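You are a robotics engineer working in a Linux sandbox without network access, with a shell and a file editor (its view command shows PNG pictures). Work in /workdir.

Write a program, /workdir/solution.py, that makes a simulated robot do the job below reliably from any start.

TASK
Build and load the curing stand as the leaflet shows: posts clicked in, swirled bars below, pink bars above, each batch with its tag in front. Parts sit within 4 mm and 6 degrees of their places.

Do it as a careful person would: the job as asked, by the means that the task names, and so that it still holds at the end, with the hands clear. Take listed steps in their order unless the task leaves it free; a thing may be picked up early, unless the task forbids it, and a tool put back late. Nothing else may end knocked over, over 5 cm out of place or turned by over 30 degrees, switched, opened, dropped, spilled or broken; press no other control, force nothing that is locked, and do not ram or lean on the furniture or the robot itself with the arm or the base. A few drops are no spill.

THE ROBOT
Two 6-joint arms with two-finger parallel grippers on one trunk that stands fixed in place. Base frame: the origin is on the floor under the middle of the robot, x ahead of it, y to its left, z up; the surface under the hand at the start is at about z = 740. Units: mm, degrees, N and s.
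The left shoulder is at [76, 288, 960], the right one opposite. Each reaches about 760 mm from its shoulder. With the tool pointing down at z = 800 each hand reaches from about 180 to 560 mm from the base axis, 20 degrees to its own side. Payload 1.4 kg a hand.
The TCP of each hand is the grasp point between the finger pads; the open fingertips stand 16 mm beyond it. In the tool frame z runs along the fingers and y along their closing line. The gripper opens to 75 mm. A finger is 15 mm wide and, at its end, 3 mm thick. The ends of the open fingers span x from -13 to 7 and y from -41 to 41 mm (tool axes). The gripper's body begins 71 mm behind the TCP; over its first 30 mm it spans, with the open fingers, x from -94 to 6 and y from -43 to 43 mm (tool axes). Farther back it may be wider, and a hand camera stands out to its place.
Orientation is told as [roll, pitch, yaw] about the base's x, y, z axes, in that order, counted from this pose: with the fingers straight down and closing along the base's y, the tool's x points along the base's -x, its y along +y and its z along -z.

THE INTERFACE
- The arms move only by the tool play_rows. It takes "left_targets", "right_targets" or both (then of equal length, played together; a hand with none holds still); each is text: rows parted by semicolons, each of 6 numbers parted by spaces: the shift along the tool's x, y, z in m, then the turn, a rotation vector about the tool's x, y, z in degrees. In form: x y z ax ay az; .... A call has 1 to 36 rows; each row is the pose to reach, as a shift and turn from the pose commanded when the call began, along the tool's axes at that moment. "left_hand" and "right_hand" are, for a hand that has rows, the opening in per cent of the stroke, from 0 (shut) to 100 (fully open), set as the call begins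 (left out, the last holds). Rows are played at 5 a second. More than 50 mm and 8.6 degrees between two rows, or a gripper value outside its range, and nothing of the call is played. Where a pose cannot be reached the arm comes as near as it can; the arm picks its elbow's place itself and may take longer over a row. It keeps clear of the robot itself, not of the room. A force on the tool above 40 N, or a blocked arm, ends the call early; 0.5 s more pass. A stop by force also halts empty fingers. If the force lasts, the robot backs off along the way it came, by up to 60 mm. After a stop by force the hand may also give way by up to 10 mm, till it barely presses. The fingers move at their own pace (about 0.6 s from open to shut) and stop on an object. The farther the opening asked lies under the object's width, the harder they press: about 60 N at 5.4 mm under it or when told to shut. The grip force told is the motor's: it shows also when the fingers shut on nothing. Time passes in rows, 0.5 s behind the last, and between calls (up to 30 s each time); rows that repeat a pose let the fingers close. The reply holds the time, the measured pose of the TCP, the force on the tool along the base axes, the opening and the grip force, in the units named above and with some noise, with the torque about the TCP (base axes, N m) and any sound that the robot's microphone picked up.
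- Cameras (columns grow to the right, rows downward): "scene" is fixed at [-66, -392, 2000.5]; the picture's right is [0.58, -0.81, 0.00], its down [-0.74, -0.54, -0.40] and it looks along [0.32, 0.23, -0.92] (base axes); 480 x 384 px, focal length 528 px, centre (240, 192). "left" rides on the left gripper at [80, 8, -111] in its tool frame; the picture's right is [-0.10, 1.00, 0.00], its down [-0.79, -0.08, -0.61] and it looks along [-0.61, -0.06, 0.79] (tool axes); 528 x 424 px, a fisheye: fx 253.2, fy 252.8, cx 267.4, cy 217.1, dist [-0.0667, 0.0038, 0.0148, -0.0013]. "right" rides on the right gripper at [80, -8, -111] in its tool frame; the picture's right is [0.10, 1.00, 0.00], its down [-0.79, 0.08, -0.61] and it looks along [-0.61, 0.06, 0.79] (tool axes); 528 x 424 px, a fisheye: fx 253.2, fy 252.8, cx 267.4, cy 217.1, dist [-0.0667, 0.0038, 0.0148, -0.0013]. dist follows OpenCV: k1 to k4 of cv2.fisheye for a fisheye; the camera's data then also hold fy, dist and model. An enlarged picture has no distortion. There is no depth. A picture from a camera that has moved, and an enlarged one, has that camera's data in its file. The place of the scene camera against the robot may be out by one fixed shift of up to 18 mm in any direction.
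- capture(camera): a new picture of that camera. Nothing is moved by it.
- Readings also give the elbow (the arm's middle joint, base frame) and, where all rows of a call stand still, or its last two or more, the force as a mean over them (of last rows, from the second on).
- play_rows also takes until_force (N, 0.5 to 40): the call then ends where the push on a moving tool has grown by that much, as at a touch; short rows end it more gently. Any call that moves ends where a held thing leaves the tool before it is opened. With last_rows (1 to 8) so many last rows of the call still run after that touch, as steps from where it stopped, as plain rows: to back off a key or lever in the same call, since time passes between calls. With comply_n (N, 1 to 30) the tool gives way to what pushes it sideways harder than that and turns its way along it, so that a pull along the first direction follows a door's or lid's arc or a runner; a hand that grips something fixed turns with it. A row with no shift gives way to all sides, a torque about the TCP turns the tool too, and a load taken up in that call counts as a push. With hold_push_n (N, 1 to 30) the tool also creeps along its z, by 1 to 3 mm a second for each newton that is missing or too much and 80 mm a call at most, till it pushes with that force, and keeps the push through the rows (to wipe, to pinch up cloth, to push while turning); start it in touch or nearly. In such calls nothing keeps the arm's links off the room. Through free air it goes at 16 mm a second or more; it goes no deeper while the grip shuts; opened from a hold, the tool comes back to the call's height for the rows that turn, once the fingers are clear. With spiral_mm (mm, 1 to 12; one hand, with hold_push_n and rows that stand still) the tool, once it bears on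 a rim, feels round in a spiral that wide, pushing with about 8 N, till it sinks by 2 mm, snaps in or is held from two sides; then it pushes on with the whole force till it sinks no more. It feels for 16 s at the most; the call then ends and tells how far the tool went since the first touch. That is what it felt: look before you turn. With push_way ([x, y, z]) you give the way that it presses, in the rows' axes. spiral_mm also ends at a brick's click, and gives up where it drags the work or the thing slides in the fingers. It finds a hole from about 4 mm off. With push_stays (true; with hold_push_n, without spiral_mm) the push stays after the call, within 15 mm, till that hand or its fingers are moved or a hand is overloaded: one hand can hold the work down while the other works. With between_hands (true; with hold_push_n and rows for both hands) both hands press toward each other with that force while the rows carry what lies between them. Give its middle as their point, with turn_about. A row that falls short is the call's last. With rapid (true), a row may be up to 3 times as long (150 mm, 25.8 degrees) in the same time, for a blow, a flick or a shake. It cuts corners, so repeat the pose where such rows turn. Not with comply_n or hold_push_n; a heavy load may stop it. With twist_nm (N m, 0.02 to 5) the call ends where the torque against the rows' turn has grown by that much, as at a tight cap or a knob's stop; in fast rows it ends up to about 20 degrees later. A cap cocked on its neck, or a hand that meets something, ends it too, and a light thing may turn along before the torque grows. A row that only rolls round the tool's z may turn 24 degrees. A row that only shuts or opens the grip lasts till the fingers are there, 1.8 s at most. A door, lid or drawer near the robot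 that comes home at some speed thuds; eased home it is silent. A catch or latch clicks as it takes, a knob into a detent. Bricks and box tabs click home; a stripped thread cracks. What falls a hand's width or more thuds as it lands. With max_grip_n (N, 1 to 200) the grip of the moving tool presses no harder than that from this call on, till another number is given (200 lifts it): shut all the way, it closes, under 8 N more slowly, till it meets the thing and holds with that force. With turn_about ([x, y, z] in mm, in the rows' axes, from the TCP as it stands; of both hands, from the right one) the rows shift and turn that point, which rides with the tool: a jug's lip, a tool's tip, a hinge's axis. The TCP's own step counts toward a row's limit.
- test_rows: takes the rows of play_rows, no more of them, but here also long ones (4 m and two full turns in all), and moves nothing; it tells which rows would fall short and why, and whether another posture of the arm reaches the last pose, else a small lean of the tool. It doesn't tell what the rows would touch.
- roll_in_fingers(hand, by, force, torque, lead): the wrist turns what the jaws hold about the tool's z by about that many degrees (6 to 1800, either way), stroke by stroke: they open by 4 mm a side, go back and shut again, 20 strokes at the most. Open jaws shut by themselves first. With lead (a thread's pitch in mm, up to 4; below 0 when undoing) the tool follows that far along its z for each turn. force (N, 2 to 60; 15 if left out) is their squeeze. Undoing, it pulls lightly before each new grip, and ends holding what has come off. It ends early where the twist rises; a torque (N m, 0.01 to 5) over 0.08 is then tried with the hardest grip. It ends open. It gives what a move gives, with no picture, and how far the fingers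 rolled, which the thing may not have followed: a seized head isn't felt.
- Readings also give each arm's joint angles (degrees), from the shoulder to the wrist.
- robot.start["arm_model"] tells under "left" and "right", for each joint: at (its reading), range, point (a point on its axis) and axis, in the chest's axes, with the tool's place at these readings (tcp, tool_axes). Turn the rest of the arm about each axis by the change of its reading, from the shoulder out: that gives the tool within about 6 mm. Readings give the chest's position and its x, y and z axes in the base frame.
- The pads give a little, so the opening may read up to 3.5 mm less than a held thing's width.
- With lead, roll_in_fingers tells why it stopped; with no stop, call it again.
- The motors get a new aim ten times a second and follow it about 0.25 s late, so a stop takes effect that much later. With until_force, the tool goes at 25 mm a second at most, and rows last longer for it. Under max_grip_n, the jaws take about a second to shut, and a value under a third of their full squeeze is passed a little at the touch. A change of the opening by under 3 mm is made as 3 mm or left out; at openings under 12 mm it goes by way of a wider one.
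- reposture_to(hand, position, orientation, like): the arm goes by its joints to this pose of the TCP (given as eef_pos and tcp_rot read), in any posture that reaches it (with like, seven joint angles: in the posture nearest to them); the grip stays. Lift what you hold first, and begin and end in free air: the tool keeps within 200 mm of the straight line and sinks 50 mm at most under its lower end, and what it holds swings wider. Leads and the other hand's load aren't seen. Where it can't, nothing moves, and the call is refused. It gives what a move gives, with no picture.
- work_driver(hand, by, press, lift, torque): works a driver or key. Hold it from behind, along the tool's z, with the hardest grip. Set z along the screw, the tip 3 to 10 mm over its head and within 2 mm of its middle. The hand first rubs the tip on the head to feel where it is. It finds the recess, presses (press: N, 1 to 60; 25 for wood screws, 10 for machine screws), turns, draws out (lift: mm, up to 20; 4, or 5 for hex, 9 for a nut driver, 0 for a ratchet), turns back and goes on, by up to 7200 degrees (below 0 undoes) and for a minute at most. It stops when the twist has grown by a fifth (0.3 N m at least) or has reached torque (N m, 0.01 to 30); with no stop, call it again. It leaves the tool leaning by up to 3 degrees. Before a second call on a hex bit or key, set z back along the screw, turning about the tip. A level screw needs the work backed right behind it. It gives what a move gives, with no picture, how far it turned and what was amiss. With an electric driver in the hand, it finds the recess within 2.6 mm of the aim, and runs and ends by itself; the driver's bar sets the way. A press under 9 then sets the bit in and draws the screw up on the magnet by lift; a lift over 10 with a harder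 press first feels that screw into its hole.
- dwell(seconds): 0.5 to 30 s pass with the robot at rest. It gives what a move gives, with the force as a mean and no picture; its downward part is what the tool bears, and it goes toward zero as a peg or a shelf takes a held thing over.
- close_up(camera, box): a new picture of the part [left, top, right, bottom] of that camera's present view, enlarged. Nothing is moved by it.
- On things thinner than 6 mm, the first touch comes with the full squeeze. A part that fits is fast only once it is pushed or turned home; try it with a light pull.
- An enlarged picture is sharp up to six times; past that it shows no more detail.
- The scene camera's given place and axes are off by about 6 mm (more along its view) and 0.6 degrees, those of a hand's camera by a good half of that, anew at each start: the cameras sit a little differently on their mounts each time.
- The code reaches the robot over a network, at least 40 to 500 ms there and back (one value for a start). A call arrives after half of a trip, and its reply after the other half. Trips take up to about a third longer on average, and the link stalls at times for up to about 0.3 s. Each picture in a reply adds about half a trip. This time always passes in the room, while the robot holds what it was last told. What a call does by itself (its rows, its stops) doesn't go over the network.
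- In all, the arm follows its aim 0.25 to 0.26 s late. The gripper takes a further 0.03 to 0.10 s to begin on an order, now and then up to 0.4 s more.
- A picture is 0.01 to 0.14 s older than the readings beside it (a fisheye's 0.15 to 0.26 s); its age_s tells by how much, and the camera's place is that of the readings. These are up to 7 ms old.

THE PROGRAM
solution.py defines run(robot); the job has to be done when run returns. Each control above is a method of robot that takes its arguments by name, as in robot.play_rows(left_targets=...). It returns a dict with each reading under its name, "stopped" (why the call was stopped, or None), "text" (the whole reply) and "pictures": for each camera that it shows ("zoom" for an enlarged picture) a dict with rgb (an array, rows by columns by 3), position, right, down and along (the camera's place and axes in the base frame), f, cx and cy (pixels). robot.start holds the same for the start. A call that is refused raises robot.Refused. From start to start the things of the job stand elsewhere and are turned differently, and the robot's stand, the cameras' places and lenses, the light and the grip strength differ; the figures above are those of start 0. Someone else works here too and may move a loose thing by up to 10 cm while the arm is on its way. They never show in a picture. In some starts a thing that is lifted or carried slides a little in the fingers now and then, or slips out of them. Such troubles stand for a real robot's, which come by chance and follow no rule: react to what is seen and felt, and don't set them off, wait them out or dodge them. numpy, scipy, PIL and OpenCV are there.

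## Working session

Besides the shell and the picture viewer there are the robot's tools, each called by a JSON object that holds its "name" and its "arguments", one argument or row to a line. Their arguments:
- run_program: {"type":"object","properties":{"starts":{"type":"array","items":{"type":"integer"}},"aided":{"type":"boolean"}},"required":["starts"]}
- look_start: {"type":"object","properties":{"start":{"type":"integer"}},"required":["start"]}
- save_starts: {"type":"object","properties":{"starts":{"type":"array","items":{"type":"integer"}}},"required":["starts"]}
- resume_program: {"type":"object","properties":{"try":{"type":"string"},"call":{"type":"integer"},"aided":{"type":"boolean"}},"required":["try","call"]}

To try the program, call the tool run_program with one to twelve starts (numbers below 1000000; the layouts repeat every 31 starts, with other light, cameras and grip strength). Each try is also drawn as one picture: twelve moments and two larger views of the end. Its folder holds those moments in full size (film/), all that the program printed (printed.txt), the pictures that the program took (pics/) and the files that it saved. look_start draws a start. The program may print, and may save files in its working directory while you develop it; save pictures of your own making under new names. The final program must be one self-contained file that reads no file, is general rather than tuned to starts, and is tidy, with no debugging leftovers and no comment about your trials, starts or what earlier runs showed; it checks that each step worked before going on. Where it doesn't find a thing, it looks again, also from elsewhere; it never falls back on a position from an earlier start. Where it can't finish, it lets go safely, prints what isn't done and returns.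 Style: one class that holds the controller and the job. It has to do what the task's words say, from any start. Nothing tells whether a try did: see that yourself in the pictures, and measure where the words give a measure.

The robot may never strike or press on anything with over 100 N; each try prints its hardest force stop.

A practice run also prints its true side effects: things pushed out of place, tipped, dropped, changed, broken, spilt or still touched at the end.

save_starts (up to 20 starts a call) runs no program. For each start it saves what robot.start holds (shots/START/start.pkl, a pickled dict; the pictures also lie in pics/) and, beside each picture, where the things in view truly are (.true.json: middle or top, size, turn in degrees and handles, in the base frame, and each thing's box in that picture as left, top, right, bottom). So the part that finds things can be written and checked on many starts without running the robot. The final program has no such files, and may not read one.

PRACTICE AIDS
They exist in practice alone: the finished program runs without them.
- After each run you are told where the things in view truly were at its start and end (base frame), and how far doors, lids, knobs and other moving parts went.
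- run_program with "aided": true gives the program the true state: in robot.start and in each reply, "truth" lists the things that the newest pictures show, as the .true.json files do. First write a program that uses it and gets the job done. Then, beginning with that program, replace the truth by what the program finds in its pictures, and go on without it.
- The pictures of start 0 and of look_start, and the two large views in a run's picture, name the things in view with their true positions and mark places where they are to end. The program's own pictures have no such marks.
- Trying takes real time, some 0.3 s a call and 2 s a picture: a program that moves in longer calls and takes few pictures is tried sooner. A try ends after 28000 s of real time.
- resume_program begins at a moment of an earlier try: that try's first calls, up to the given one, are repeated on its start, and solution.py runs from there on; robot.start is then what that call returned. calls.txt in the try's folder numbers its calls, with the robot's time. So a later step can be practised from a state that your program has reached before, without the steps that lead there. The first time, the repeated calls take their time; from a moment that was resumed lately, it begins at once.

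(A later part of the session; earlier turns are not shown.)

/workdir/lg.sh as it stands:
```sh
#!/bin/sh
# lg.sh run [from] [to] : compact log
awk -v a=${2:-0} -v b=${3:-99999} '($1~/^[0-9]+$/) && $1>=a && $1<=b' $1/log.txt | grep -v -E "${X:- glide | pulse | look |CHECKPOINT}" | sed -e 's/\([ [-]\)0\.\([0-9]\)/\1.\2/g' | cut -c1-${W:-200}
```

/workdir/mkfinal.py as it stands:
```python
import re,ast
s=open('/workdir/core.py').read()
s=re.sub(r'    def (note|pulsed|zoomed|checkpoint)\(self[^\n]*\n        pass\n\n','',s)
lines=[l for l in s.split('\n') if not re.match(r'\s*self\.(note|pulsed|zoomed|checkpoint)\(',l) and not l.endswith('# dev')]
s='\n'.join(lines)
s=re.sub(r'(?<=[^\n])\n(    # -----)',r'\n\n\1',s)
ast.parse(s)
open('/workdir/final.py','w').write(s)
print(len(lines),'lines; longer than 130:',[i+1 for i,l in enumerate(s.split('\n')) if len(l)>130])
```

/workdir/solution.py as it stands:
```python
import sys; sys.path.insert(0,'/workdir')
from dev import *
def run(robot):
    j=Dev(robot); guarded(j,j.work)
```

{"name": "run_program", "arguments": {
  "starts": [201,232,263,205,217,209,213,234,220,218,208,239]
}}

```text
start 201: the program ran to its end; ended at 1334 s after 793 calls; force stops 0; side effects: none; picture: runs/067_start201/film.png
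truly, at the start (base frame, mm): bottom slatted shelf middle [465.0, -70.0, 748.0], turned -90.0 degrees; green-ended shelf middle [290.0, -80.0, 748.0], turned -87.0 degrees; swirled soap bar middle [250.0, 159.0, 770.0], turned -80.0 degrees; swirled soap bar middle [324.0, 173.0, 770.0], turned -91.0 degrees; swirled soap bar middle [384.0, 195.0, 770.0], turned -71.0 degrees; swirled soap bar middle [449.0, 178.0, 770.0], turned -90.0 degrees; swirled soap bar middle [496.0, 163.0, 770.0], turned -87.0 degrees; swirled soap bar middle [582.0, 179.0, 770.0], turned -99.0 degrees; batch tag middle [598.0, 71.0, 764.0], turned -95.0 degrees; rose clay soap bar middle [245.0, -365.0, 770.0], turned -76.0 degrees; rose clay soap bar middle [317.0, -366.0, 770.0], turned -93.0 degrees; rose clay soap bar middle [389.0, -329.0, 770.0], turned -91.0 degrees; rose clay soap bar middle [437.0, -311.0, 770.0], turned -89.0 degrees; rose clay soap bar middle [506.0, -364.0, 770.0], turned -102.0 degrees; rose clay soap bar middle [598.0, -344.0, 770.0], turned -87.0 degrees; batch tag middle [576.0, -198.0, 764.0], turned -95.0 degrees
truly, at the end (base frame, mm): bottom slatted shelf middle [464.0, -70.0, 748.0], turned -90.0 degrees; green-ended shelf middle [465.0, -70.0, 851.0], turned -90.0 degrees; swirled soap bar middle [474.0, -189.0, 778.0], turned -180.0 degrees; swirled soap bar middle [472.0, -142.0, 778.0], turned -180.0 degrees; swirled soap bar middle [474.0, -93.0, 778.0], turned -180.0 degrees; swirled soap bar middle [472.0, -45.0, 778.0], turned -180.0 degrees; swirled soap bar middle [472.0, 2.0, 778.0], turned -1.0 degrees; swirled soap bar middle [473.0, 49.0, 778.0], turned 0.0 degrees; batch tag middle [406.0, -70.0, 763.0], turned -90.0 degrees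; rose clay soap bar middle [473.0, 51.0, 880.0], turned 0.0 degrees; rose clay soap bar middle [472.0, 2.0, 880.0], turned 0.0 degrees; rose clay soap bar middle [474.0, -46.0, 880.0], turned -180.0 degrees; rose clay soap bar middle [471.0, -94.0, 880.0], turned 0.0 degrees; rose clay soap bar middle [472.0, -142.0, 880.0], turned -180.0 degrees; rose clay soap bar middle [473.0, -189.0, 880.0], turned 0.0 degrees; batch tag middle [407.0, -69.0, 865.0], turned -91.0 degrees
The stand is built and loaded.

start 232: the program ran to its end; ended at 1424 s after 817 calls; force stops 0; side effects: none; picture: runs/067_start232/film.png
truly, at the start (base frame, mm): bottom slatted shelf middle [465.0, -70.0, 748.0], turned -90.0 degrees; green-ended shelf middle [290.0, -80.0, 748.0], turned -87.0 degrees; swirled soap bar middle [250.0, 159.0, 770.0], turned -80.0 degrees; swirled soap bar middle [324.0, 173.0, 770.0], turned -91.0 degrees; swirled soap bar middle [384.0, 195.0, 770.0], turned -71.0 degrees; swirled soap bar middle [449.0, 178.0, 770.0], turned -90.0 degrees; swirled soap bar middle [496.0, 163.0, 770.0], turned -87.0 degrees; swirled soap bar middle [582.0, 179.0, 770.0], turned -99.0 degrees; batch tag middle [598.0, 71.0, 764.0], turned -95.0 degrees; rose clay soap bar middle [245.0, -365.0, 770.0], turned -76.0 degrees; rose clay soap bar middle [317.0, -366.0, 770.0], turned -93.0 degrees; rose clay soap bar middle [389.0, -329.0, 770.0], turned -91.0 degrees; rose clay soap bar middle [437.0, -311.0, 770.0], turned -89.0 degrees; rose clay soap bar middle [506.0, -364.0, 770.0], turned -102.0 degrees; rose clay soap bar middle [598.0, -344.0, 770.0], turned -87.0 degrees; batch tag middle [576.0, -198.0, 764.0], turned -95.0 degrees
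truly, at the end (base frame, mm): bottom slatted shelf middle [465.0, -71.0, 748.0], turned -90.0 degrees; green-ended shelf middle [464.0, -71.0, 851.0], turned -90.0 degrees; swirled soap bar middle [474.0, -192.0, 778.0], turned 180.0 degrees; swirled soap bar middle [473.0, -144.0, 778.0], turned 180.0 degrees; swirled soap bar middle [471.0, -96.0, 778.0], turned 179.0 degrees; swirled soap bar middle [473.0, -48.0, 778.0], turned -180.0 degrees; swirled soap bar middle [473.0, 0.0, 778.0], turned 0.0 degrees; swirled soap bar middle [473.0, 49.0, 778.0], turned 0.0 degrees; batch tag middle [406.0, -71.0, 763.0], turned -90.0 degrees; rose clay soap bar middle [472.0, 51.0, 880.0], turned 0.0 degrees; rose clay soap bar middle [473.0, 2.0, 880.0], turned 0.0 degrees; rose clay soap bar middle [474.0, -46.0, 880.0], turned -179.0 degrees; rose clay soap bar middle [473.0, -94.0, 880.0], turned 0.0 degrees; rose clay soap bar middle [473.0, -142.0, 880.0], turned 1.0 degrees; rose clay soap bar middle [473.0, -190.0, 880.0], turned 0.0 degrees; batch tag middle [406.0, -71.0, 865.0], turned -90.0 degrees
The stand is built and loaded.

start 263: the program ran to its end; ended at 1413 s after 773 calls; force stops 0; side effects: none; picture: runs/067_start263/film.png
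truly, at the start (base frame, mm): bottom slatted shelf middle [465.0, -70.0, 748.0], turned -90.0 degrees; green-ended shelf middle [290.0, -80.0, 748.0], turned -87.0 degrees; swirled soap bar middle [250.0, 159.0, 770.0], turned -80.0 degrees; swirled soap bar middle [324.0, 173.0, 770.0], turned -91.0 degrees; swirled soap bar middle [384.0, 195.0, 770.0], turned -71.0 degrees; swirled soap bar middle [449.0, 178.0, 770.0], turned -90.0 degrees; swirled soap bar middle [496.0, 163.0, 770.0], turned -87.0 degrees; swirled soap bar middle [582.0, 179.0, 770.0], turned -99.0 degrees; batch tag middle [598.0, 71.0, 764.0], turned -95.0 degrees; rose clay soap bar middle [245.0, -365.0, 770.0], turned -76.0 degrees; rose clay soap bar middle [317.0, -366.0, 770.0], turned -93.0 degrees; rose clay soap bar middle [389.0, -329.0, 770.0], turned -91.0 degrees; rose clay soap bar middle [437.0, -311.0, 770.0], turned -89.0 degrees; rose clay soap bar middle [506.0, -364.0, 770.0], turned -102.0 degrees; rose clay soap bar middle [598.0, -344.0, 770.0], turned -87.0 degrees; batch tag middle [576.0, -198.0, 764.0], turned -95.0 degrees
truly, at the end (base frame, mm): bottom slatted shelf middle [464.0, -70.0, 748.0], turned -90.0 degrees; green-ended shelf middle [465.0, -70.0, 851.0], turned -90.0 degrees; swirled soap bar middle [471.0, -190.0, 778.0], turned -180.0 degrees; swirled soap bar middle [473.0, -143.0, 778.0], turned -180.0 degrees; swirled soap bar middle [472.0, -92.0, 778.0], turned -180.0 degrees; swirled soap bar middle [471.0, -47.0, 778.0], turned 180.0 degrees; swirled soap bar middle [474.0, 2.0, 778.0], turned 0.0 degrees; swirled soap bar middle [473.0, 52.0, 778.0], turned 0.0 degrees; batch tag middle [408.0, -69.0, 763.0], turned -90.0 degrees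; rose clay soap bar middle [473.0, 52.0, 880.0], turned 0.0 degrees; rose clay soap bar middle [473.0, 3.0, 880.0], turned 0.0 degrees; rose clay soap bar middle [474.0, -45.0, 880.0], turned -180.0 degrees; rose clay soap bar middle [472.0, -94.0, 880.0], turned 0.0 degrees; rose clay soap bar middle [472.0, -141.0, 880.0], turned -180.0 degrees; rose clay soap bar middle [473.0, -190.0, 880.0], turned 0.0 degrees; batch tag middle [408.0, -69.0, 865.0], turned -90.0 degrees
The stand is built and loaded.

start 205: the program ran to its end; ended at 1398 s after 655 calls; force stops 0; side effects: none; picture: runs/067_start205/film.png
truly, at the start (base frame, mm): bottom slatted shelf middle [465.0, -56.0, 748.0], turned -87.0 degrees; green-ended shelf middle [287.0, -65.0, 748.0], turned -90.0 degrees; swirled soap bar middle [249.0, 203.0, 770.0], turned -75.0 degrees; swirled soap bar middle [314.0, 196.0, 770.0], turned -75.0 degrees; swirled soap bar middle [391.0, 192.0, 770.0], turned -85.0 degrees; swirled soap bar middle [452.0, 177.0, 770.0], turned -94.0 degrees; swirled soap bar middle [500.0, 191.0, 770.0], turned -90.0 degrees; swirled soap bar middle [602.0, 206.0, 770.0], turned -68.0 degrees; batch tag middle [586.0, 66.0, 764.0], turned -90.0 degrees; rose clay soap bar middle [324.0, -418.0, 770.0], turned -89.0 degrees; rose clay soap bar middle [319.0, -313.0, 770.0], turned -92.0 degrees; rose clay soap bar middle [379.0, -302.0, 770.0], turned -77.0 degrees; rose clay soap bar middle [448.0, -329.0, 770.0], turned -86.0 degrees; rose clay soap bar middle [508.0, -334.0, 770.0], turned -80.0 degrees; rose clay soap bar middle [575.0, -347.0, 770.0], turned -106.0 degrees; batch tag middle [585.0, -204.0, 764.0], turned -90.0 degrees
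truly, at the end (base frame, mm): bottom slatted shelf middle [466.0, -57.0, 748.0], turned -88.0 degrees; green-ended shelf middle [466.0, -56.0, 851.0], turned -87.0 degrees; swirled soap bar middle [480.0, -176.0, 778.0], turned -178.0 degrees; swirled soap bar middle [478.0, -128.0, 778.0], turned -178.0 degrees; swirled soap bar middle [477.0, -79.0, 778.0], turned 2.0 degrees; swirled soap bar middle [472.0, -32.0, 778.0], turned 2.0 degrees; swirled soap bar middle [471.0, 15.0, 778.0], turned 2.0 degrees; swirled soap bar middle [468.0, 63.0, 778.0], turned 2.0 degrees; batch tag middle [409.0, -59.0, 763.0], turned -87.0 degrees; rose clay soap bar middle [470.0, 15.0, 880.0], turned 3.0 degrees; rose clay soap bar middle [470.0, 63.0, 880.0], turned -178.0 degrees; rose clay soap bar middle [472.0, -31.0, 880.0], turned 3.0 degrees; rose clay soap bar middle [474.0, -80.0, 880.0], turned -177.0 degrees; rose clay soap bar middle [476.0, -127.0, 880.0], turned -177.0 degrees; rose clay soap bar middle [478.0, -175.0, 880.0], turned -178.0 degrees; batch tag middle [409.0, -58.0, 865.0], turned -88.0 degrees
The stand is built and loaded.

start 217: the program ran to its end; ended at 1120 s after 636 calls; force stops 0; side effects: none; picture: runs/067_start217/film.png
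truly, at the start (base frame, mm): bottom slatted shelf middle [408.0, -118.0, 748.0], turned -92.0 degrees; green-ended shelf middle [243.0, -127.0, 748.0], turned -93.0 degrees; swirled soap bar middle [209.0, 144.0, 770.0], turned -111.0 degrees; swirled soap bar middle [273.0, 133.0, 770.0], turned -90.0 degrees; swirled soap bar middle [337.0, 144.0, 770.0], turned -81.0 degrees; swirled soap bar middle [403.0, 133.0, 770.0], turned -92.0 degrees; swirled soap bar middle [458.0, 150.0, 770.0], turned -94.0 degrees; swirled soap bar middle [528.0, 144.0, 770.0], turned -86.0 degrees; batch tag middle [538.0, 32.0, 764.0], turned -94.0 degrees; rose clay soap bar middle [210.0, -376.0, 770.0], turned -106.0 degrees; rose clay soap bar middle [267.0, -377.0, 770.0], turned -90.0 degrees; rose clay soap bar middle [330.0, -396.0, 770.0], turned -94.0 degrees; rose clay soap bar middle [389.0, -393.0, 770.0], turned -95.0 degrees; rose clay soap bar middle [450.0, -371.0, 770.0], turned -70.0 degrees; rose clay soap bar middle [523.0, -404.0, 770.0], turned -102.0 degrees; batch tag middle [520.0, -238.0, 764.0], turned -94.0 degrees
truly, at the end (base frame, mm): bottom slatted shelf middle [408.0, -118.0, 748.0], turned -92.0 degrees; green-ended shelf middle [408.0, -118.0, 851.0], turned -92.0 degrees; swirled soap bar middle [419.0, -96.0, 778.0], turned -2.0 degrees; swirled soap bar middle [414.0, -239.0, 778.0], turned 178.0 degrees; swirled soap bar middle [414.0, -191.0, 778.0], turned 178.0 degrees; swirled soap bar middle [414.0, -143.0, 778.0], turned 178.0 degrees; swirled soap bar middle [421.0, -48.0, 778.0], turned -2.0 degrees; swirled soap bar middle [421.0, 1.0, 778.0], turned -2.0 degrees; batch tag middle [350.0, -116.0, 763.0], turned -92.0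 degrees; rose clay soap bar middle [419.0, -45.0, 880.0], turned -1.0 degrees; rose clay soap bar middle [421.0, 2.0, 880.0], turned -1.0 degrees; rose clay soap bar middle [417.0, -93.0, 880.0], turned -1.0 degrees; rose clay soap bar middle [416.0, -141.0, 880.0], turned 179.0 degrees; rose clay soap bar middle [414.0, -190.0, 880.0], turned -1.0 degrees; rose clay soap bar middle [414.0, -237.0, 880.0], turned 179.0 degrees; batch tag middle [352.0, -117.0, 865.0], turned -92.0 degrees
The stand is built and loaded.

start 209: the program ran to its end; ended at 1199 s after 706 calls; force stops 0; side effects: none; picture: runs/067_start209/film.png
truly, at the start (base frame, mm): bottom slatted shelf middle [465.0, 95.0, 748.0], turned -90.0 degrees; green-ended shelf middle [300.0, 74.0, 748.0], turned -94.0 degrees; swirled soap bar middle [263.0, 310.0, 770.0], turned -89.0 degrees; swirled soap bar middle [330.0, 369.0, 770.0], turned -87.0 degrees; swirled soap bar middle [383.0, 330.0, 770.0], turned -81.0 degrees; swirled soap bar middle [450.0, 355.0, 770.0], turned -82.0 degrees; swirled soap bar middle [512.0, 326.0, 770.0], turned -86.0 degrees; swirled soap bar middle [586.0, 316.0, 770.0], turned -67.0 degrees; batch tag middle [574.0, 204.0, 764.0], turned -84.0 degrees; rose clay soap bar middle [251.0, -218.0, 770.0], turned -60.0 degrees; rose clay soap bar middle [325.0, -199.0, 770.0], turned -87.0 degrees; rose clay soap bar middle [374.0, -165.0, 770.0], turned -90.0 degrees; rose clay soap bar middle [436.0, -145.0, 770.0], turned -98.0 degrees; rose clay soap bar middle [488.0, -149.0, 770.0], turned -85.0 degrees; rose clay soap bar middle [543.0, -180.0, 770.0], turned -91.0 degrees; batch tag middle [602.0, -65.0, 764.0], turned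 -84.0 degrees
truly, at the end (base frame, mm): bottom slatted shelf middle [465.0, 94.0, 748.0], turned -91.0 degrees; green-ended shelf middle [465.0, 94.0, 851.0], turned -90.0 degrees; swirled soap bar middle [474.0, -26.0, 778.0], turned -1.0 degrees; swirled soap bar middle [472.0, 23.0, 778.0], turned 0.0 degrees; swirled soap bar middle [476.0, 70.0, 778.0], turned -1.0 degrees; swirled soap bar middle [476.0, 118.0, 778.0], turned -1.0 degrees; swirled soap bar middle [474.0, 165.0, 778.0], turned -1.0 degrees; swirled soap bar middle [474.0, 214.0, 778.0], turned -1.0 degrees; batch tag middle [408.0, 96.0, 763.0], turned -91.0 degrees; rose clay soap bar middle [474.0, 214.0, 880.0], turned 0.0 degrees; rose clay soap bar middle [475.0, 166.0, 880.0], turned 0.0 degrees; rose clay soap bar middle [475.0, 117.0, 880.0], turned 0.0 degrees; rose clay soap bar middle [475.0, 70.0, 880.0], turned -180.0 degrees; rose clay soap bar middle [474.0, 23.0, 880.0], turned -180.0 degrees; rose clay soap bar middle [471.0, -26.0, 880.0], turned -180.0 degrees; batch tag middle [408.0, 94.0, 865.0], turned -90.0 degrees
The stand is built and loaded.

start 213: the program ran to its end; ended at 1248 s after 719 calls; force stops 0; side effects: none; picture: runs/067_start213/film.png
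truly, at the start (base frame, mm): bottom slatted shelf middle [462.0, 16.0, 748.0], turned -90.0 degrees; green-ended shelf middle [295.0, 29.0, 748.0], turned -90.0 degrees; swirled soap bar middle [254.0, 284.0, 770.0], turned -88.0 degrees; swirled soap bar middle [326.0, 291.0, 770.0], turned -95.0 degrees; swirled soap bar middle [383.0, 298.0, 770.0], turned -92.0 degrees; swirled soap bar middle [434.0, 300.0, 770.0], turned -99.0 degrees; swirled soap bar middle [504.0, 277.0, 770.0], turned -80.0 degrees; swirled soap bar middle [638.0, 285.0, 770.0], turned -72.0 degrees; batch tag middle [585.0, 179.0, 764.0], turned -91.0 degrees; rose clay soap bar middle [253.0, -207.0, 770.0], turned -80.0 degrees; rose clay soap bar middle [316.0, -221.0, 770.0], turned -81.0 degrees; rose clay soap bar middle [368.0, -246.0, 770.0], turned -88.0 degrees; rose clay soap bar middle [445.0, -237.0, 770.0], turned -95.0 degrees; rose clay soap bar middle [501.0, -233.0, 770.0], turned -94.0 degrees; rose clay soap bar middle [594.0, -211.0, 770.0], turned -75.0 degrees; batch tag middle [578.0, -91.0, 764.0], turned -91.0 degrees
truly, at the end (base frame, mm): bottom slatted shelf middle [460.0, 14.0, 748.0], turned -90.0 degrees; green-ended shelf middle [460.0, 14.0, 851.0], turned -90.0 degrees; swirled soap bar middle [468.0, -104.0, 778.0], turned 0.0 degrees; swirled soap bar middle [469.0, -58.0, 778.0], turned 180.0 degrees; swirled soap bar middle [468.0, -9.0, 778.0], turned 0.0 degrees; swirled soap bar middle [467.0, 39.0, 778.0], turned 180.0 degrees; swirled soap bar middle [468.0, 85.0, 778.0], turned 0.0 degrees; swirled soap bar middle [470.0, 134.0, 778.0], turned -1.0 degrees; batch tag middle [404.0, 15.0, 763.0], turned -90.0 degrees; rose clay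 soap bar middle [468.0, 133.0, 880.0], turned 0.0 degrees; rose clay soap bar middle [469.0, 85.0, 880.0], turned 0.0 degrees; rose clay soap bar middle [470.0, 38.0, 880.0], turned -180.0 degrees; rose clay soap bar middle [469.0, -9.0, 880.0], turned -179.0 degrees; rose clay soap bar middle [469.0, -58.0, 880.0], turned -180.0 degrees; rose clay soap bar middle [469.0, -105.0, 880.0], turned -180.0 degrees; batch tag middle [404.0, 13.0, 865.0], turned -90.0 degrees
The stand is built and loaded.

start 234: the program ran to its end; ended at 1530 s after 850 calls; force stops 0; side effects: none; picture: runs/067_start234/film.png
truly, at the start (base frame, mm): bottom slatted shelf middle [456.0, 21.0, 748.0], turned -87.0 degrees; green-ended shelf middle [279.0, 32.0, 748.0], turned -85.0 degrees; swirled soap bar middle [192.0, 290.0, 770.0], turned -79.0 degrees; swirled soap bar middle [274.0, 278.0, 770.0], turned -81.0 degrees; swirled soap bar middle [332.0, 288.0, 770.0], turned -94.0 degrees; swirled soap bar middle [392.0, 292.0, 770.0], turned -72.0 degrees; swirled soap bar middle [465.0, 287.0, 770.0], turned -90.0 degrees; swirled soap bar middle [555.0, 287.0, 770.0], turned -122.0 degrees; batch tag middle [575.0, 169.0, 764.0], turned -90.0 degrees; rose clay soap bar middle [188.0, -266.0, 770.0], turned -100.0 degrees; rose clay soap bar middle [277.0, -246.0, 770.0], turned -99.0 degrees; rose clay soap bar middle [340.0, -243.0, 770.0], turned -90.0 degrees; rose clay soap bar middle [397.0, -244.0, 770.0], turned -82.0 degrees; rose clay soap bar middle [454.0, -227.0, 770.0], turned -93.0 degrees; rose clay soap bar middle [538.0, -254.0, 770.0], turned -69.0 degrees; batch tag middle [573.0, -101.0, 764.0], turned -90.0 degrees
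truly, at the end (base frame, mm): bottom slatted shelf middle [456.0, 21.0, 748.0], turned -87.0 degrees; green-ended shelf middle [457.0, 22.0, 851.0], turned -87.0 degrees; swirled soap bar middle [457.0, 141.0, 778.0], turned 3.0 degrees; swirled soap bar middle [471.0, -98.0, 778.0], turned 3.0 degrees; swirled soap bar middle [467.0, -49.0, 778.0], turned 4.0 degrees; swirled soap bar middle [467.0, -3.0, 778.0], turned 3.0 degrees; swirled soap bar middle [464.0, 45.0, 778.0], turned 3.0 degrees; swirled soap bar middle [461.0, 93.0, 778.0], turned -177.0 degrees; batch tag middle [400.0, 18.0, 763.0], turned -87.0 degrees; rose clay soap bar middle [471.0, -98.0, 880.0], turned -176.0 degrees; rose clay soap bar middle [461.0, 143.0, 880.0], turned 4.0 degrees; rose clay soap bar middle [462.0, 93.0, 880.0], turned 3.0 degrees; rose clay soap bar middle [463.0, 46.0, 880.0], turned 3.0 degrees; rose clay soap bar middle [466.0, -2.0, 880.0], turned -177.0 degrees; rose clay soap bar middle [469.0, -50.0, 880.0], turned 4.0 degrees; batch tag middle [401.0, 19.0, 865.0], turned -87.0 degrees
The stand is built and loaded.

start 220: the program ran to its end; ended at 1236 s after 675 calls; force stops 0; side effects: none; picture: runs/067_start220/film.png
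truly, at the start (base frame, mm): bottom slatted shelf middle [472.0, -28.0, 748.0], turned -88.0 degrees; green-ended shelf middle [302.0, -31.0, 748.0], turned -93.0 degrees; swirled soap bar middle [266.0, 224.0, 770.0], turned -100.0 degrees; swirled soap bar middle [328.0, 269.0, 770.0], turned -96.0 degrees; swirled soap bar middle [382.0, 224.0, 770.0], turned -97.0 degrees; swirled soap bar middle [438.0, 210.0, 770.0], turned -95.0 degrees; swirled soap bar middle [510.0, 244.0, 770.0], turned -95.0 degrees; swirled soap bar middle [581.0, 239.0, 770.0], turned -73.0 degrees; batch tag middle [601.0, 110.0, 764.0], turned -90.0 degrees; rose clay soap bar middle [263.0, -299.0, 770.0], turned -95.0 degrees; rose clay soap bar middle [330.0, -301.0, 770.0], turned -87.0 degrees; rose clay soap bar middle [385.0, -318.0, 770.0], turned -91.0 degrees; rose clay soap bar middle [430.0, -266.0, 770.0], turned -89.0 degrees; rose clay soap bar middle [481.0, -301.0, 770.0], turned -94.0 degrees; rose clay soap bar middle [553.0, -279.0, 770.0], turned -106.0 degrees; batch tag middle [603.0, -160.0, 764.0], turned -90.0 degrees
truly, at the end (base frame, mm): bottom slatted shelf middle [472.0, -29.0, 748.0], turned -88.0 degrees; green-ended shelf middle [472.0, -29.0, 851.0], turned -88.0 degrees; swirled soap bar middle [483.0, -148.0, 778.0], turned -178.0 degrees; swirled soap bar middle [480.0, -52.0, 778.0], turned -178.0 degrees; swirled soap bar middle [483.0, -101.0, 778.0], turned -178.0 degrees; swirled soap bar middle [478.0, -4.0, 778.0], turned -178.0 degrees; swirled soap bar middle [477.0, 44.0, 778.0], turned -179.0 degrees; swirled soap bar middle [475.0, 92.0, 778.0], turned 1.0 degrees; batch tag middle [415.0, -30.0, 763.0], turned -88.0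 degrees; rose clay soap bar middle [479.0, 92.0, 880.0], turned 2.0 degrees; rose clay soap bar middle [478.0, 45.0, 880.0], turned 2.0 degrees; rose clay soap bar middle [481.0, -4.0, 880.0], turned -179.0 degrees; rose clay soap bar middle [481.0, -52.0, 880.0], turned -178.0 degrees; rose clay soap bar middle [483.0, -99.0, 880.0], turned 2.0 degrees; rose clay soap bar middle [486.0, -147.0, 880.0], turned -178.0 degrees; batch tag middle [416.0, -30.0, 865.0], turned -89.0 degrees
The stand is built and loaded.

start 218: the program ran to its end; ended at 1304 s after 689 calls; force stops 0; side effects: none; picture: runs/067_start218/film.png
truly, at the start (base frame, mm): bottom slatted shelf middle [462.0, 35.0, 748.0], turned -91.0 degrees; green-ended shelf middle [298.0, 43.0, 748.0], turned -89.0 degrees; swirled soap bar middle [253.0, 281.0, 770.0], turned -87.0 degrees; swirled soap bar middle [304.0, 302.0, 770.0], turned -85.0 degrees; swirled soap bar middle [357.0, 305.0, 770.0], turned -94.0 degrees; swirled soap bar middle [441.0, 302.0, 770.0], turned -87.0 degrees; swirled soap bar middle [513.0, 286.0, 770.0], turned -93.0 degrees; swirled soap bar middle [576.0, 265.0, 770.0], turned -69.0 degrees; batch tag middle [580.0, 167.0, 764.0], turned -89.0 degrees; rose clay soap bar middle [253.0, -215.0, 770.0], turned -79.0 degrees; rose clay soap bar middle [320.0, -257.0, 770.0], turned -110.0 degrees; rose clay soap bar middle [379.0, -215.0, 770.0], turned -92.0 degrees; rose clay soap bar middle [435.0, -237.0, 770.0], turned -80.0 degrees; rose clay soap bar middle [511.0, -218.0, 770.0], turned -85.0 degrees; rose clay soap bar middle [585.0, -241.0, 770.0], turned -98.0 degrees; batch tag middle [585.0, -103.0, 764.0], turned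 -89.0 degrees
truly, at the end (base frame, mm): bottom slatted shelf middle [462.0, 34.0, 748.0], turned -91.0 degrees; green-ended shelf middle [462.0, 34.0, 851.0], turned -91.0 degrees; swirled soap bar middle [467.0, -85.0, 778.0], turned -1.0 degrees; swirled soap bar middle [467.0, -38.0, 778.0], turned -2.0 degrees; swirled soap bar middle [469.0, 10.0, 778.0], turned -2.0 degrees; swirled soap bar middle [472.0, 57.0, 778.0], turned -1.0 degrees; swirled soap bar middle [471.0, 106.0, 778.0], turned -1.0 degrees; swirled soap bar middle [472.0, 154.0, 778.0], turned -1.0 degrees; batch tag middle [406.0, 35.0, 763.0], turned -91.0 degrees; rose clay soap bar middle [473.0, 154.0, 880.0], turned -1.0 degrees; rose clay soap bar middle [474.0, 104.0, 880.0], turned -1.0 degrees; rose clay soap bar middle [470.0, 58.0, 880.0], turned 179.0 degrees; rose clay soap bar middle [470.0, 11.0, 880.0], turned 179.0 degrees; rose clay soap bar middle [469.0, -38.0, 880.0], turned 179.0 degrees; rose clay soap bar middle [469.0, -85.0, 880.0], turned 179.0 degrees; batch tag middle [404.0, 34.0, 865.0], turned -91.0 degrees
The stand is built and loaded.

start 208: the program ran to its end; ended at 1340 s after 691 calls; force stops 0; side effects: none; picture: runs/067_start208/film.png
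truly, at the start (base frame, mm): bottom slatted shelf middle [403.0, 40.0, 748.0], turned -91.0 degrees; green-ended shelf middle [230.0, 20.0, 748.0], turned -90.0 degrees; swirled soap bar middle [195.0, 291.0, 770.0], turned -92.0 degrees; swirled soap bar middle [244.0, 257.0, 770.0], turned -87.0 degrees; swirled soap bar middle [305.0, 278.0, 770.0], turned -81.0 degrees; swirled soap bar middle [393.0, 297.0, 770.0], turned -78.0 degrees; swirled soap bar middle [453.0, 284.0, 770.0], turned -90.0 degrees; swirled soap bar middle [517.0, 311.0, 770.0], turned -88.0 degrees; batch tag middle [528.0, 165.0, 764.0], turned -91.0 degrees; rose clay soap bar middle [306.0, -323.0, 770.0], turned -104.0 degrees; rose clay soap bar middle [224.0, -234.0, 770.0], turned -88.0 degrees; rose clay soap bar middle [306.0, -213.0, 770.0], turned -74.0 degrees; rose clay soap bar middle [389.0, -217.0, 770.0], turned -65.0 degrees; rose clay soap bar middle [451.0, -213.0, 770.0], turned -88.0 degrees; rose clay soap bar middle [529.0, -257.0, 770.0], turned -92.0 degrees; batch tag middle [522.0, -105.0, 764.0], turned -91.0 degrees
truly, at the end (base frame, mm): bottom slatted shelf middle [404.0, 40.0, 748.0], turned -91.0 degrees; green-ended shelf middle [404.0, 41.0, 851.0], turned -91.0 degrees; swirled soap bar middle [413.0, 160.0, 778.0], turned 179.0 degrees; swirled soap bar middle [409.0, -80.0, 778.0], turned -1.0 degrees; swirled soap bar middle [413.0, -33.0, 778.0], turned -1.0 degrees; swirled soap bar middle [410.0, 16.0, 778.0], turned -1.0 degrees; swirled soap bar middle [413.0, 63.0, 778.0], turned -1.0 degrees; swirled soap bar middle [413.0, 112.0, 778.0], turned -1.0 degrees; batch tag middle [347.0, 42.0, 763.0], turned -91.0 degrees; rose clay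 soap bar middle [413.0, 65.0, 880.0], turned 179.0 degrees; rose clay soap bar middle [415.0, 160.0, 880.0], turned -1.0 degrees; rose clay soap bar middle [413.0, 111.0, 880.0], turned -1.0 degrees; rose clay soap bar middle [412.0, 17.0, 880.0], turned 179.0 degrees; rose clay soap bar middle [412.0, -32.0, 880.0], turned 179.0 degrees; rose clay soap bar middle [410.0, -78.0, 880.0], turned 0.0 degrees; batch tag middle [347.0, 41.0, 865.0], turned -91.0 degrees
The stand is built and loaded.

start 239: the program ran to its end; ended at 1276 s after 644 calls; force stops 0; side effects: none; picture: runs/067_start239/film.png
truly, at the start (base frame, mm): bottom slatted shelf middle [403.0, 40.0, 748.0], turned -91.0 degrees; green-ended shelf middle [230.0, 20.0, 748.0], turned -90.0 degrees; swirled soap bar middle [195.0, 291.0, 770.0], turned -92.0 degrees; swirled soap bar middle [244.0, 257.0, 770.0], turned -87.0 degrees; swirled soap bar middle [305.0, 278.0, 770.0], turned -81.0 degrees; swirled soap bar middle [393.0, 297.0, 770.0], turned -78.0 degrees; swirled soap bar middle [453.0, 284.0, 770.0], turned -90.0 degrees; swirled soap bar middle [517.0, 311.0, 770.0], turned -88.0 degrees; batch tag middle [528.0, 165.0, 764.0], turned -91.0 degrees; rose clay soap bar middle [306.0, -323.0, 770.0], turned -104.0 degrees; rose clay soap bar middle [224.0, -234.0, 770.0], turned -88.0 degrees; rose clay soap bar middle [306.0, -213.0, 770.0], turned -74.0 degrees; rose clay soap bar middle [389.0, -217.0, 770.0], turned -65.0 degrees; rose clay soap bar middle [451.0, -213.0, 770.0], turned -88.0 degrees; rose clay soap bar middle [529.0, -257.0, 770.0], turned -92.0 degrees; batch tag middle [522.0, -105.0, 764.0], turned -91.0 degrees
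truly, at the end (base frame, mm): bottom slatted shelf middle [403.0, 40.0, 748.0], turned -91.0 degrees; green-ended shelf middle [404.0, 40.0, 851.0], turned -91.0 degrees; swirled soap bar middle [412.0, 161.0, 778.0], turned -1.0 degrees; swirled soap bar middle [409.0, -80.0, 778.0], turned -1.0 degrees; swirled soap bar middle [412.0, -34.0, 778.0], turned -1.0 degrees; swirled soap bar middle [412.0, 16.0, 778.0], turned -1.0 degrees; swirled soap bar middle [411.0, 63.0, 778.0], turned -1.0 degrees; swirled soap bar middle [412.0, 112.0, 778.0], turned -1.0 degrees; batch tag middle [346.0, 41.0, 763.0], turned -91.0 degrees; rose clay soap bar middle [412.0, 64.0, 880.0], turned 179.0 degrees; rose clay soap bar middle [415.0, 160.0, 880.0], turned 0.0 degrees; rose clay soap bar middle [414.0, 113.0, 880.0], turned 0.0 degrees; rose clay soap bar middle [411.0, 15.0, 880.0], turned 180.0 degrees; rose clay soap bar middle [410.0, -33.0, 880.0], turned -1.0 degrees; rose clay soap bar middle [411.0, -79.0, 880.0], turned -1.0 degrees; batch tag middle [347.0, 40.0, 865.0], turned -91.0 degrees
The stand is built and loaded.
```

```bash
cd /workdir && python3 mkfinal.py && cp final.py final_067.py && cp final.py solution.py && cp -r parts parts_bak17 && grep -E "TROUBLE|STOP|BLOCKED|GIVEUP|Error|refound|refind|drawn|SHORT" runs/067*/log.txt | grep -v snap | cut -c6-170; grep -H gauge runs/067*/log.txt | cut -c6-100
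```

```text
1991 lines; longer than 130: []
067_start205/log.txt:104 252 SHORT 2 ["n: row 1 (row 1: the arm can't take that pose from this posture; short by 0.0 mm and 3.0 degrees)"]
067_start208/log.txt:170 377 drawn [26.0 15.0 0.00] 27.60
067_start208/log.txt:172 382 TROUBLE the fingers have no good hold of the swirled bar
067_start208/log.txt:180 410 refound swirled bar 0.94 [218.8 305.3 769.2] -92.64 [('swirled bar', 0.94), ('swirled bar', 0.94)]
067_start208/log.txt:475 936 SHORT 2 ["n: row 1 (row 1: the arm can't take that pose from this posture; short by 0.0 mm and 3.0 degrees)"]
067_start234/log.txt:206 375 drawn [26.0 15.0 0.00] 27.80
067_start234/log.txt:208 380 TROUBLE the fingers have no good hold of the swirled bar
067_start234/log.txt:217 411 refound swirled bar 0.88 [203.4 298.8 770.2] -80.79 [('swirled bar', 0.88), ('swirled bar', 0.88), ('swirled bar', 0.88), ('swirled bar'
067_start234/log.txt:749 1324 drawn [30.0 0.00 0.00] 27.80
067_start234/log.txt:751 1328 TROUBLE the fingers have no good hold of the pink bar
067_start234/log.txt:762 1357 refound pink bar 0.92 [184.3 -267.2 770.0] 78.69 [('pink bar', 0.75), ('pink bar', 0.74), ('pink bar', 0.92), ('pink bar', 0.92), ('pin
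067_start234/log.txt:772 1384 drawn [30.0 0.00 0.00] 27.80
067_start234/log.txt:774 1389 TROUBLE the fingers have no good hold of the pink bar
067_start234/log.txt:785 1417 refound pink bar 0.94 [208.8 -265.4 770.0] 80.30 [('pink bar', 0.82), ('pink bar', 0.82), ('pink bar', 0.94), ('pink bar', 0.94), ('pin
067_start201/log.txt:270 472 gauge [-0.39 0.07 0.54 0.30 1.85 0.92] 0.93
067_start201/log.txt:757 1290 gauge [0.48 0.14 0.24 0.41 1.37 0.34] 0.92
067_start205/log.txt:203 453 gauge [-1.35 0.06 0.92 0.30 -0.96 0.36] 0.97
067_start205/log.txt:628 1352 gauge [0.63 0.13 -0.07 0.58 0.84 0.68] 0.90
067_start208/log.txt:221 487 gauge [-0.37 0.23 0.68 1.10 0.18 0.68] 0.99
067_start208/log.txt:650 1289 gauge [-1.09 -0.00 1.14 -0.04 -0.47 0.12] 0.92
067_start209/log.txt:201 375 gauge [-0.27 0.00 0.47 0.69 -1.76 0.33] 0.92
067_start209/log.txt:664 1150 gauge [-0.05 0.13 0.23 0.17 -0.31 0.19] 0.93
067_start213/log.txt:211 396 gauge [0.06 -0.04 -0.01 0.30 -0.46 0.41] 0.90
067_start213/log.txt:685 1208 gauge [-0.64 0.15 0.80 0.05 0.28 0.37] 0.95
067_start217/log.txt:214 391 gauge [-1.48 0.15 1.50 0.88 -0.98 0.86] 0.99
067_start217/log.txt:612 1093 gauge [1.69 0.11 -0.85 0.15 1.65 0.67] 0.84
067_start218/log.txt:205 410 gauge [-0.65 0.10 0.76 0.84 -0.72 0.47] 0.97
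067_start218/log.txt:654 1258 gauge [-1.17 0.05 1.08 -0.00 -0.81 -0.26] 0.90
067_start220/log.txt:209 397 gauge [-1.94 0.01 2.03 0.46 0.55 0.61] 0.94
067_start220/log.txt:650 1204 gauge [0.39 0.07 0.19 0.09 1.01 0.62] 0.77
067_start232/log.txt:283 512 gauge [-0.69 0.06 0.66 0.21 0.08 0.79] 0.93
067_start232/log.txt:746 1343 gauge [0.27 0.09 0.38 0.03 1.69 0.78] 0.92
067_start234/log.txt:263 524 gauge [0.27 0.01 0.14 0.52 -0.70 0.93] 0.99
067_start234/log.txt:828 1505 gauge [0.93 0.04 -0.31 0.33 1.20 0.33] 0.92
067_start239/log.txt:230 473 gauge [-0.07 0.11 0.20 0.48 -0.47 0.04] 0.99
067_start239/log.txt:621 1243 gauge [-1.08 0.11 1.16 0.23 -1.06 0.14] 0.92
067_start263/log.txt:260 496 gauge [-0.50 0.19 0.53 0.70 0.50 1.19] 0.95
067_start263/log.txt:751 1380 gauge [0.28 0.08 0.22 0.24 1.17 0.69] 0.88
```

```bash
cd /workdir && cat > tl.py <<'E'
import glob,re,sys
import numpy as np
from collections import defaultdict
for pat in sys.argv[1:]:
  tot=defaultdict(list)
  for f in sorted(glob.glob('runs/%s*/log.txt'%pat)):
    cur=None; row=[]
    for l in open(f):
        m=re.match(r'(\d+) \d+ plan (.*?) \d+ (\w+) turn',l)
        if m: cur=dict(n=int(m[1]),kind=m[2],lands=0,fresh=False)
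        if not cur: continue
        if re.match(r'\d+ \d+ miss ',l): cur['fresh']=True
        if re.match(r'\d+ \d+ in \[',l) and cur['fresh']: cur['lands']+=1; cur['fresh']=False
        m=re.match(r'(\d+) \d+ (result|CHECKPOINT (post|green))',l)
        if m and cur['lands']:
            row.append('%s%d'%(''.join(w[0] for w in cur['kind'].split()),cur['lands'])); tot[cur['kind']].append(cur['lands']); cur=None
    print(f[5:-8],' '.join(row))
  print({k:(len(v),round(np.mean(v),2),max(v)) for k,v in tot.items()})
E
python3 tl.py 067 064
```

```text
067_start201 sb1 sb1 sb3 sb1 sb1 sb1 st1 gs1 pb1 pb1 pb1 pb1 pb3 pb1 rt1
067_start205 sb1 sb1 sb1 sb1 sb1 sb1 st1 gs1 pb2 pb1 pb1 pb1 pb1 pb1 rt1
067_start208 sb1 sb1 sb1 sb1 sb1 sb1 st1 gs1 pb1 pb1 pb1 pb1 pb1 pb1 rt1
067_start209 sb1 sb1 sb1 sb1 sb1 sb1 st1 gs1 pb1 pb1 pb1 pb2 pb1 pb1 rt1
067_start213 sb1 sb1 sb1 sb1 sb1 sb1 st1 gs1 pb1 pb1 pb2 pb1 pb1 pb1 rt1
067_start217 sb1 sb1 sb1 sb1 sb1 sb1 st1 gs1 pb1 pb1 pb1 pb1 pb1 pb1 rt1
067_start218 sb1 sb1 sb1 sb1 sb1 sb1 st1 gs1 pb1 pb1 pb1 pb1 pb1 pb1 rt1
067_start220 sb1 sb1 sb1 sb1 sb1 sb1 st1 gs1 pb1 pb1 pb1 pb1 pb1 pb1 rt1
067_start232 sb1 sb1 sb6 sb1 sb1 sb1 st1 gs1 pb1 pb1 pb1 pb1 pb4 pb1 rt3
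067_start234 sb1 sb1 sb1 sb1 sb1 sb1 st1 gs1 pb1 pb1 pb1 pb1 pb1 pb1 rt1
067_start239 sb4 sb1 sb1 sb1 sb1 sb1 st1 gs1 pb1 pb1 pb1 pb1 pb1 pb1 rt1
067_start263 sb1 sb1 sb1 sb1 sb1 sb1 st1 gs1 pb1 pb1 pb2 pb1 pb3 pb1 rt1
{'swirled bar': (72, np.float64(1.14), 6), 'swirl tag': (12, np.float64(1.0), 1), 'green shelf': (12, np.float64(1.0), 1), 'pink bar': (72, np.float64(1.15), 4), 'rose tag': (12, np.float64(1.17), 3)}
064_start158 sb1 sb1 sb1 sb3 sb1 sb1 st2 gs1 pb1 pb1 pb1 pb1 pb1 pb1 rt1
064_start189 sb1 sb1 sb1 sb1 sb1 sb1 st1 gs1 pb1 pb1 pb1 pb1 pb1 pb1 rt1
064_start190 sb1 sb1 sb1 sb1 sb1 sb1 st1 gs1 pb1 pb1 pb1 pb1 pb1 pb1 rt1
064_start191 sb1 sb1 sb1 sb1 sb1 sb1 st1 gs1 pb1 pb1 pb1 pb1 pb1 pb1 rt1
064_start192 sb1 sb1 sb1 sb1 sb1 sb3 st1 gs1 pb1 pb1 pb1 pb1 pb1 pb1 rt2
064_start20 sb1 sb1 sb1 sb1 sb1 sb1 st2 gs3 pb1 pb1 pb1 pb1 pb1 pb1 rt1
064_start22 sb2 sb1 sb1 sb1 sb1 sb1 st1 gs1 pb1 pb1 pb1 pb1 pb1 pb1 rt2
064_start25 sb1 sb1 sb1 sb1 sb1 sb1 st1 gs1 pb1 pb1 pb1 pb1 pb1 pb1 rt2
064_start29 sb1 sb1 sb1 sb1 sb1 sb1 st1 gs1 pb1 pb1 pb1 pb1 pb1 pb1 rt1
064_start51 sb1 sb1 sb1 sb1 sb1 sb1 st2 gs1 pb1 pb1 pb1 pb1 pb1 pb1 rt1
064_start53 sb8 sb1 sb1 sb1 sb1 sb1 st2 gs1 pb1 pb1 pb1 pb2 pb1 pb1 rt1
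064_start82 sb1 sb1 sb1 sb1 sb1 sb1 st2 gs1 pb1 pb1 pb1 pb1 pb1 pb1 rt1
{'swirled bar': (72, np.float64(1.17), 8), 'swirl tag': (12, np.float64(1.42), 2), 'green shelf': (12, np.float64(1.17), 3), 'pink bar': (72, np.float64(1.01), 2), 'rose tag': (12, np.float64(1.25), 2)}
```

```bash
cd /workdir && X="pulse" W=190 sh lg.sh runs/042_start18 180 200 | tail -30; echo; X="pulse" W=190 sh lg.sh runs/058_start170 232 256 | tail -30; echo;  X="pulse" W=190 sh lg.sh runs/030_start5 470 484 | tail -12
```

```text
180 372 glide left [1.51 -.59 2.49 -.19 -.29 .03] q [-29.7 58.6 61.0 65.0 -.46 34.2] [.01 .25 .30 -.14 .04 .08] [-1.00 -1.00 1.00 -1.00 1.00 .00]
180 372 down [1.56 -.68 .59 -.20 -.28 .02] [10.5 -4.0 -2.20]
181 372 grip swirled bar [-.06 .12 .15 .07 .01 -.05] .97
181 372 seen [1.93 -.14 .82 -.23 -.32 .15]
183 376 glide left [-.22 .42 1.67 .00 .12 .10] q [-29.7 55.9 55.7 72.6 -.48 34.1] [-.08 .12 .24 -.42 .12 -.01] [.00 -1.00 -1.00 1.00 .00 .00]
184 376 look left [426.4 47.7 837.7] jump [.22 .07 -.15 .01 .00 .12] b0.99 g1.00
184 376 result swirled bar [.82 -.17 .51 .20 -1.41 -.08] .99
184 376 plan swirl tag 19 left turn 0 0 tilt 20.00 lean -6 at [.00 .00 13.0] open 63 spare 8
184 376 CHECKPOINT swirl_tag
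185 381 glide left [-1.12 .15 -1.63 .27 .19 -.00] q [-26.2 57.4 57.6 48.6 3.4 30.1] [.12 -.13 -.01 -.08 -.17 -.09] [1.00 1.00 1.00 -1.00 1.00 -1.00]
186 381 look left [522.7 39.8 814.7] jump [-.89 -2.16 1.37 -.15 .14 -.10] b1.00 r0.89
186 381 follow swirl tag 19 [-.13 -.18 .09 -.01 .36 .15] 1.00
187 383 trim left 1.3y .8y [-.13 -1.21 -.55 .67 -.49 -.04] st [.14 -.16 .07 .00 .08 -.00]
188 385 glide left [1.11 -.95 1.96 -.10 -.13 -.13] q [-26.4 60.1 60.5 43.1 4.3 30.3] [.04 .01 .44 -.32 .04 .07] [.00 1.00 1.00 -1.00 .00 .00]
193 392 trim left 2.1y 1.3x 1.3x* 2.5x* 2.6x* [.28 -.56 .98 .05 -.17 .09] st [.06 -.11 .20 -.17 .07 -.00]
193 392 at grasp [.23 -.58 1.02 .03 -.17 .10]
194 395 closed 50.40 13.60
195 397 glide left [-.20 -.32 -.14 -.15 .03 -.06] q [-26.0 58.4 58.6 46.8 3.5 30.2] [.04 .03 -.11 .03 .15 .05] [.00 -1.00 -1.00 1.00 -1.00 -1.00]
196 400 STOP stopped in row 6 (left hand): the held thing left the tool; the commanded pose is now the measured one [] 22.40
196 400 TROUBLE the swirl tag slipped out
196 400 CHECKPOINT trouble
197 403 glide left [3.1 -.96 -6.8 .02 -.07 -.00] q [-25.9 59.7 24.3 78.2 3.3 30.1] [.01 -.50 -.74 1.27 -.02 .01] [.00 1.00 -1.00 1.00 .00 .00]
198 408 glide left [-1.06 .07 -2.47 -.02 .23 -.04] q [-26.8 42.7 62.9 58.5 -.21 2.72] [-.01 -.13 -.33 .23 .09 .02] [-1.00 1.00 1.00 -1.00 -1.00 -1.00]
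199 408 look left [485.9 67.6 906.3] jump [1.85 2.38 .49 .27 -.17 .19] b1.00 g1.00 r0.93
200 413 glide left [-1.43 .16 .02 .12 .28 .10] q [-13.5 46.0 56.5 70.9 -17.4 -54.1] [-.02 .11 -.18 -.23 -.08 -.11] [1.00 1.00 -1.00 1.00 -1.00 -1.00]

236 448 trim left 2.8w 1.9w* 1.5x* 1.3x* 1.2z* 2.2x* .8y [-.09 1.14 1.98 -.19 -.20 .25] st [.13 -.28 -.40 -.07 -.23 -.40]
237 448 look left [600.0 47.0 816.7] jump [-2.11 1.49 -.73 .19 .05 -.14] b1.00 r1.00
237 448 follow swirl tag 19 [-1.44 -.20 -.23 -.12 -1.39 -.57] .99
237 448 poise [-1.97 3.4 3.6 -.43 3.1 5.7]
243 456 trim left 3.3w* 2.6y* 1.9z* 1.5z* 1.9x* 2.4x* .7x [1.11 -.00 1.97 .16 .56 .31] st [.17 -.40 -.20 .12 -.31 -.17]
244 456 look left [605.6 41.9 815.8] jump [2.55 -1.61 1.03 -.03 -.14 -.02] b1.00 r1.00
244 456 follow swirl tag 19 [-.17 -.21 .24 .12 .98 -.35] .98
244 456 poise [1.23 -1.06 1.94 -.12 -1.95 .10]
244 456 trim left .9p [1.01 -.76 1.14 .03 -1.96 .02] st [.17 -.40 -.20 .12 -.31 -.17]
245 459 glide left [-.68 .72 -2.06 .12 .21 .14] q [-22.9 69.0 46.6 37.3 5.6 15.6] [-.00 -.14 -.06 .00 .01 -.06] [.00 1.00 1.00 -1.00 .00 .00]
250 466 trim left 1.3z* 1.7z* 1.7z* 1.7z* 2.3x* [-1.39 .23 -.30 .01 -.23 -.07] st [.12 -.40 .07 .37 -.37 -.17]
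250 466 at grasp [-1.24 .21 -.20 -.01 -.23 -.06]
251 468 closed 49.60 13.50
252 471 glide left [1.45 -.65 -10.7 .25 .43 -.08] q [-22.6 70.2 38.3 46.2 4.8 15.7] [.07 -2.57 2.74 -.74 -.01 .02] [.00 1.00 -1.00 1.00 .00 .00]
253 477 STOP stopped in row 27 (left hand): the held thing left the tool; the commanded pose is now the measured one [] 27.20
253 477 TROUBLE the swirl tag slipped out
253 477 CHECKPOINT trouble
254 480 glide left [-.26 .50 -2.13 -.09 .08 -.05] q [-49.4 47.1 71.9 44.1 22.3 43.4] [-.09 .01 -.59 .52 .15 .05] [.00 -1.00 -1.00 1.00 .00 .00]
255 487 glide left [-4.7 4.5 -2.25 .86 .94 .02] q [-44.3 37.9 70.7 57.5 -2.09 -1.50] [.01 .20 -.81 -.71 .01 -.00] [1.00 -1.00 1.00 1.00 -1.00 -1.00]
256 487 look left [372.6 -45.6 904.5] jump [1.40 .14 -1.13 .41 -.47 .02] b0.87 g1.00 r0.82

471 1085 glide right [.42 -.44 -.69 -.11 .07 -.25] q [8.1 5.2 119.5 35.2 5.2 1.98] [.01 -.11 .02 .07 .12 .18] [-1.00 -1.00 1.00 -1.00 1.00 1.00]
472 1085 look right [362.2 -247.7 887.7] jump [-.31 .74 .18 .12 -.02 .14] b0.96 g1.00 r1.00
472 1085 follow post 4 [-2.30 .03 -.16 3.7 .12 .15] .64
475 1091 trim right 3.8y* 2.8y* 1.2y .5r [.29 .84 -.56 -1.24 -.07 -.02] st [-.12 -.11 -.36 -.20 -.04 .16]
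476 1094 glide right [-3.3 5.2 5.5 1.41 .56 .70] q [5.0 11.5 128.3 20.0 9.6 3.9] [-.14 .84 .41 -1.68 -1.55 .08] [-1.00 1.00 1.00 -1.00 1.00 1.00]
481 1102 trim right 5.4y* 5.6y* 5.6y* 5.5y* 5.5y* [-2.92 5.2 5.6 1.61 .49 .57] st [.27 .39 .07 .30 .46 .48]
481 1102 at grasp [-2.75 5.2 5.6 1.64 .46 .50]
482 1104 closed 12.90 56.20
483 1107 STOP stopped in row 6 (right hand): the held thing left the tool; the commanded pose is now the measured one [] .00
483 1107 TROUBLE the post slipped out
483 1107 CHECKPOINT trouble
483 1107 CHECKPOINT end
```

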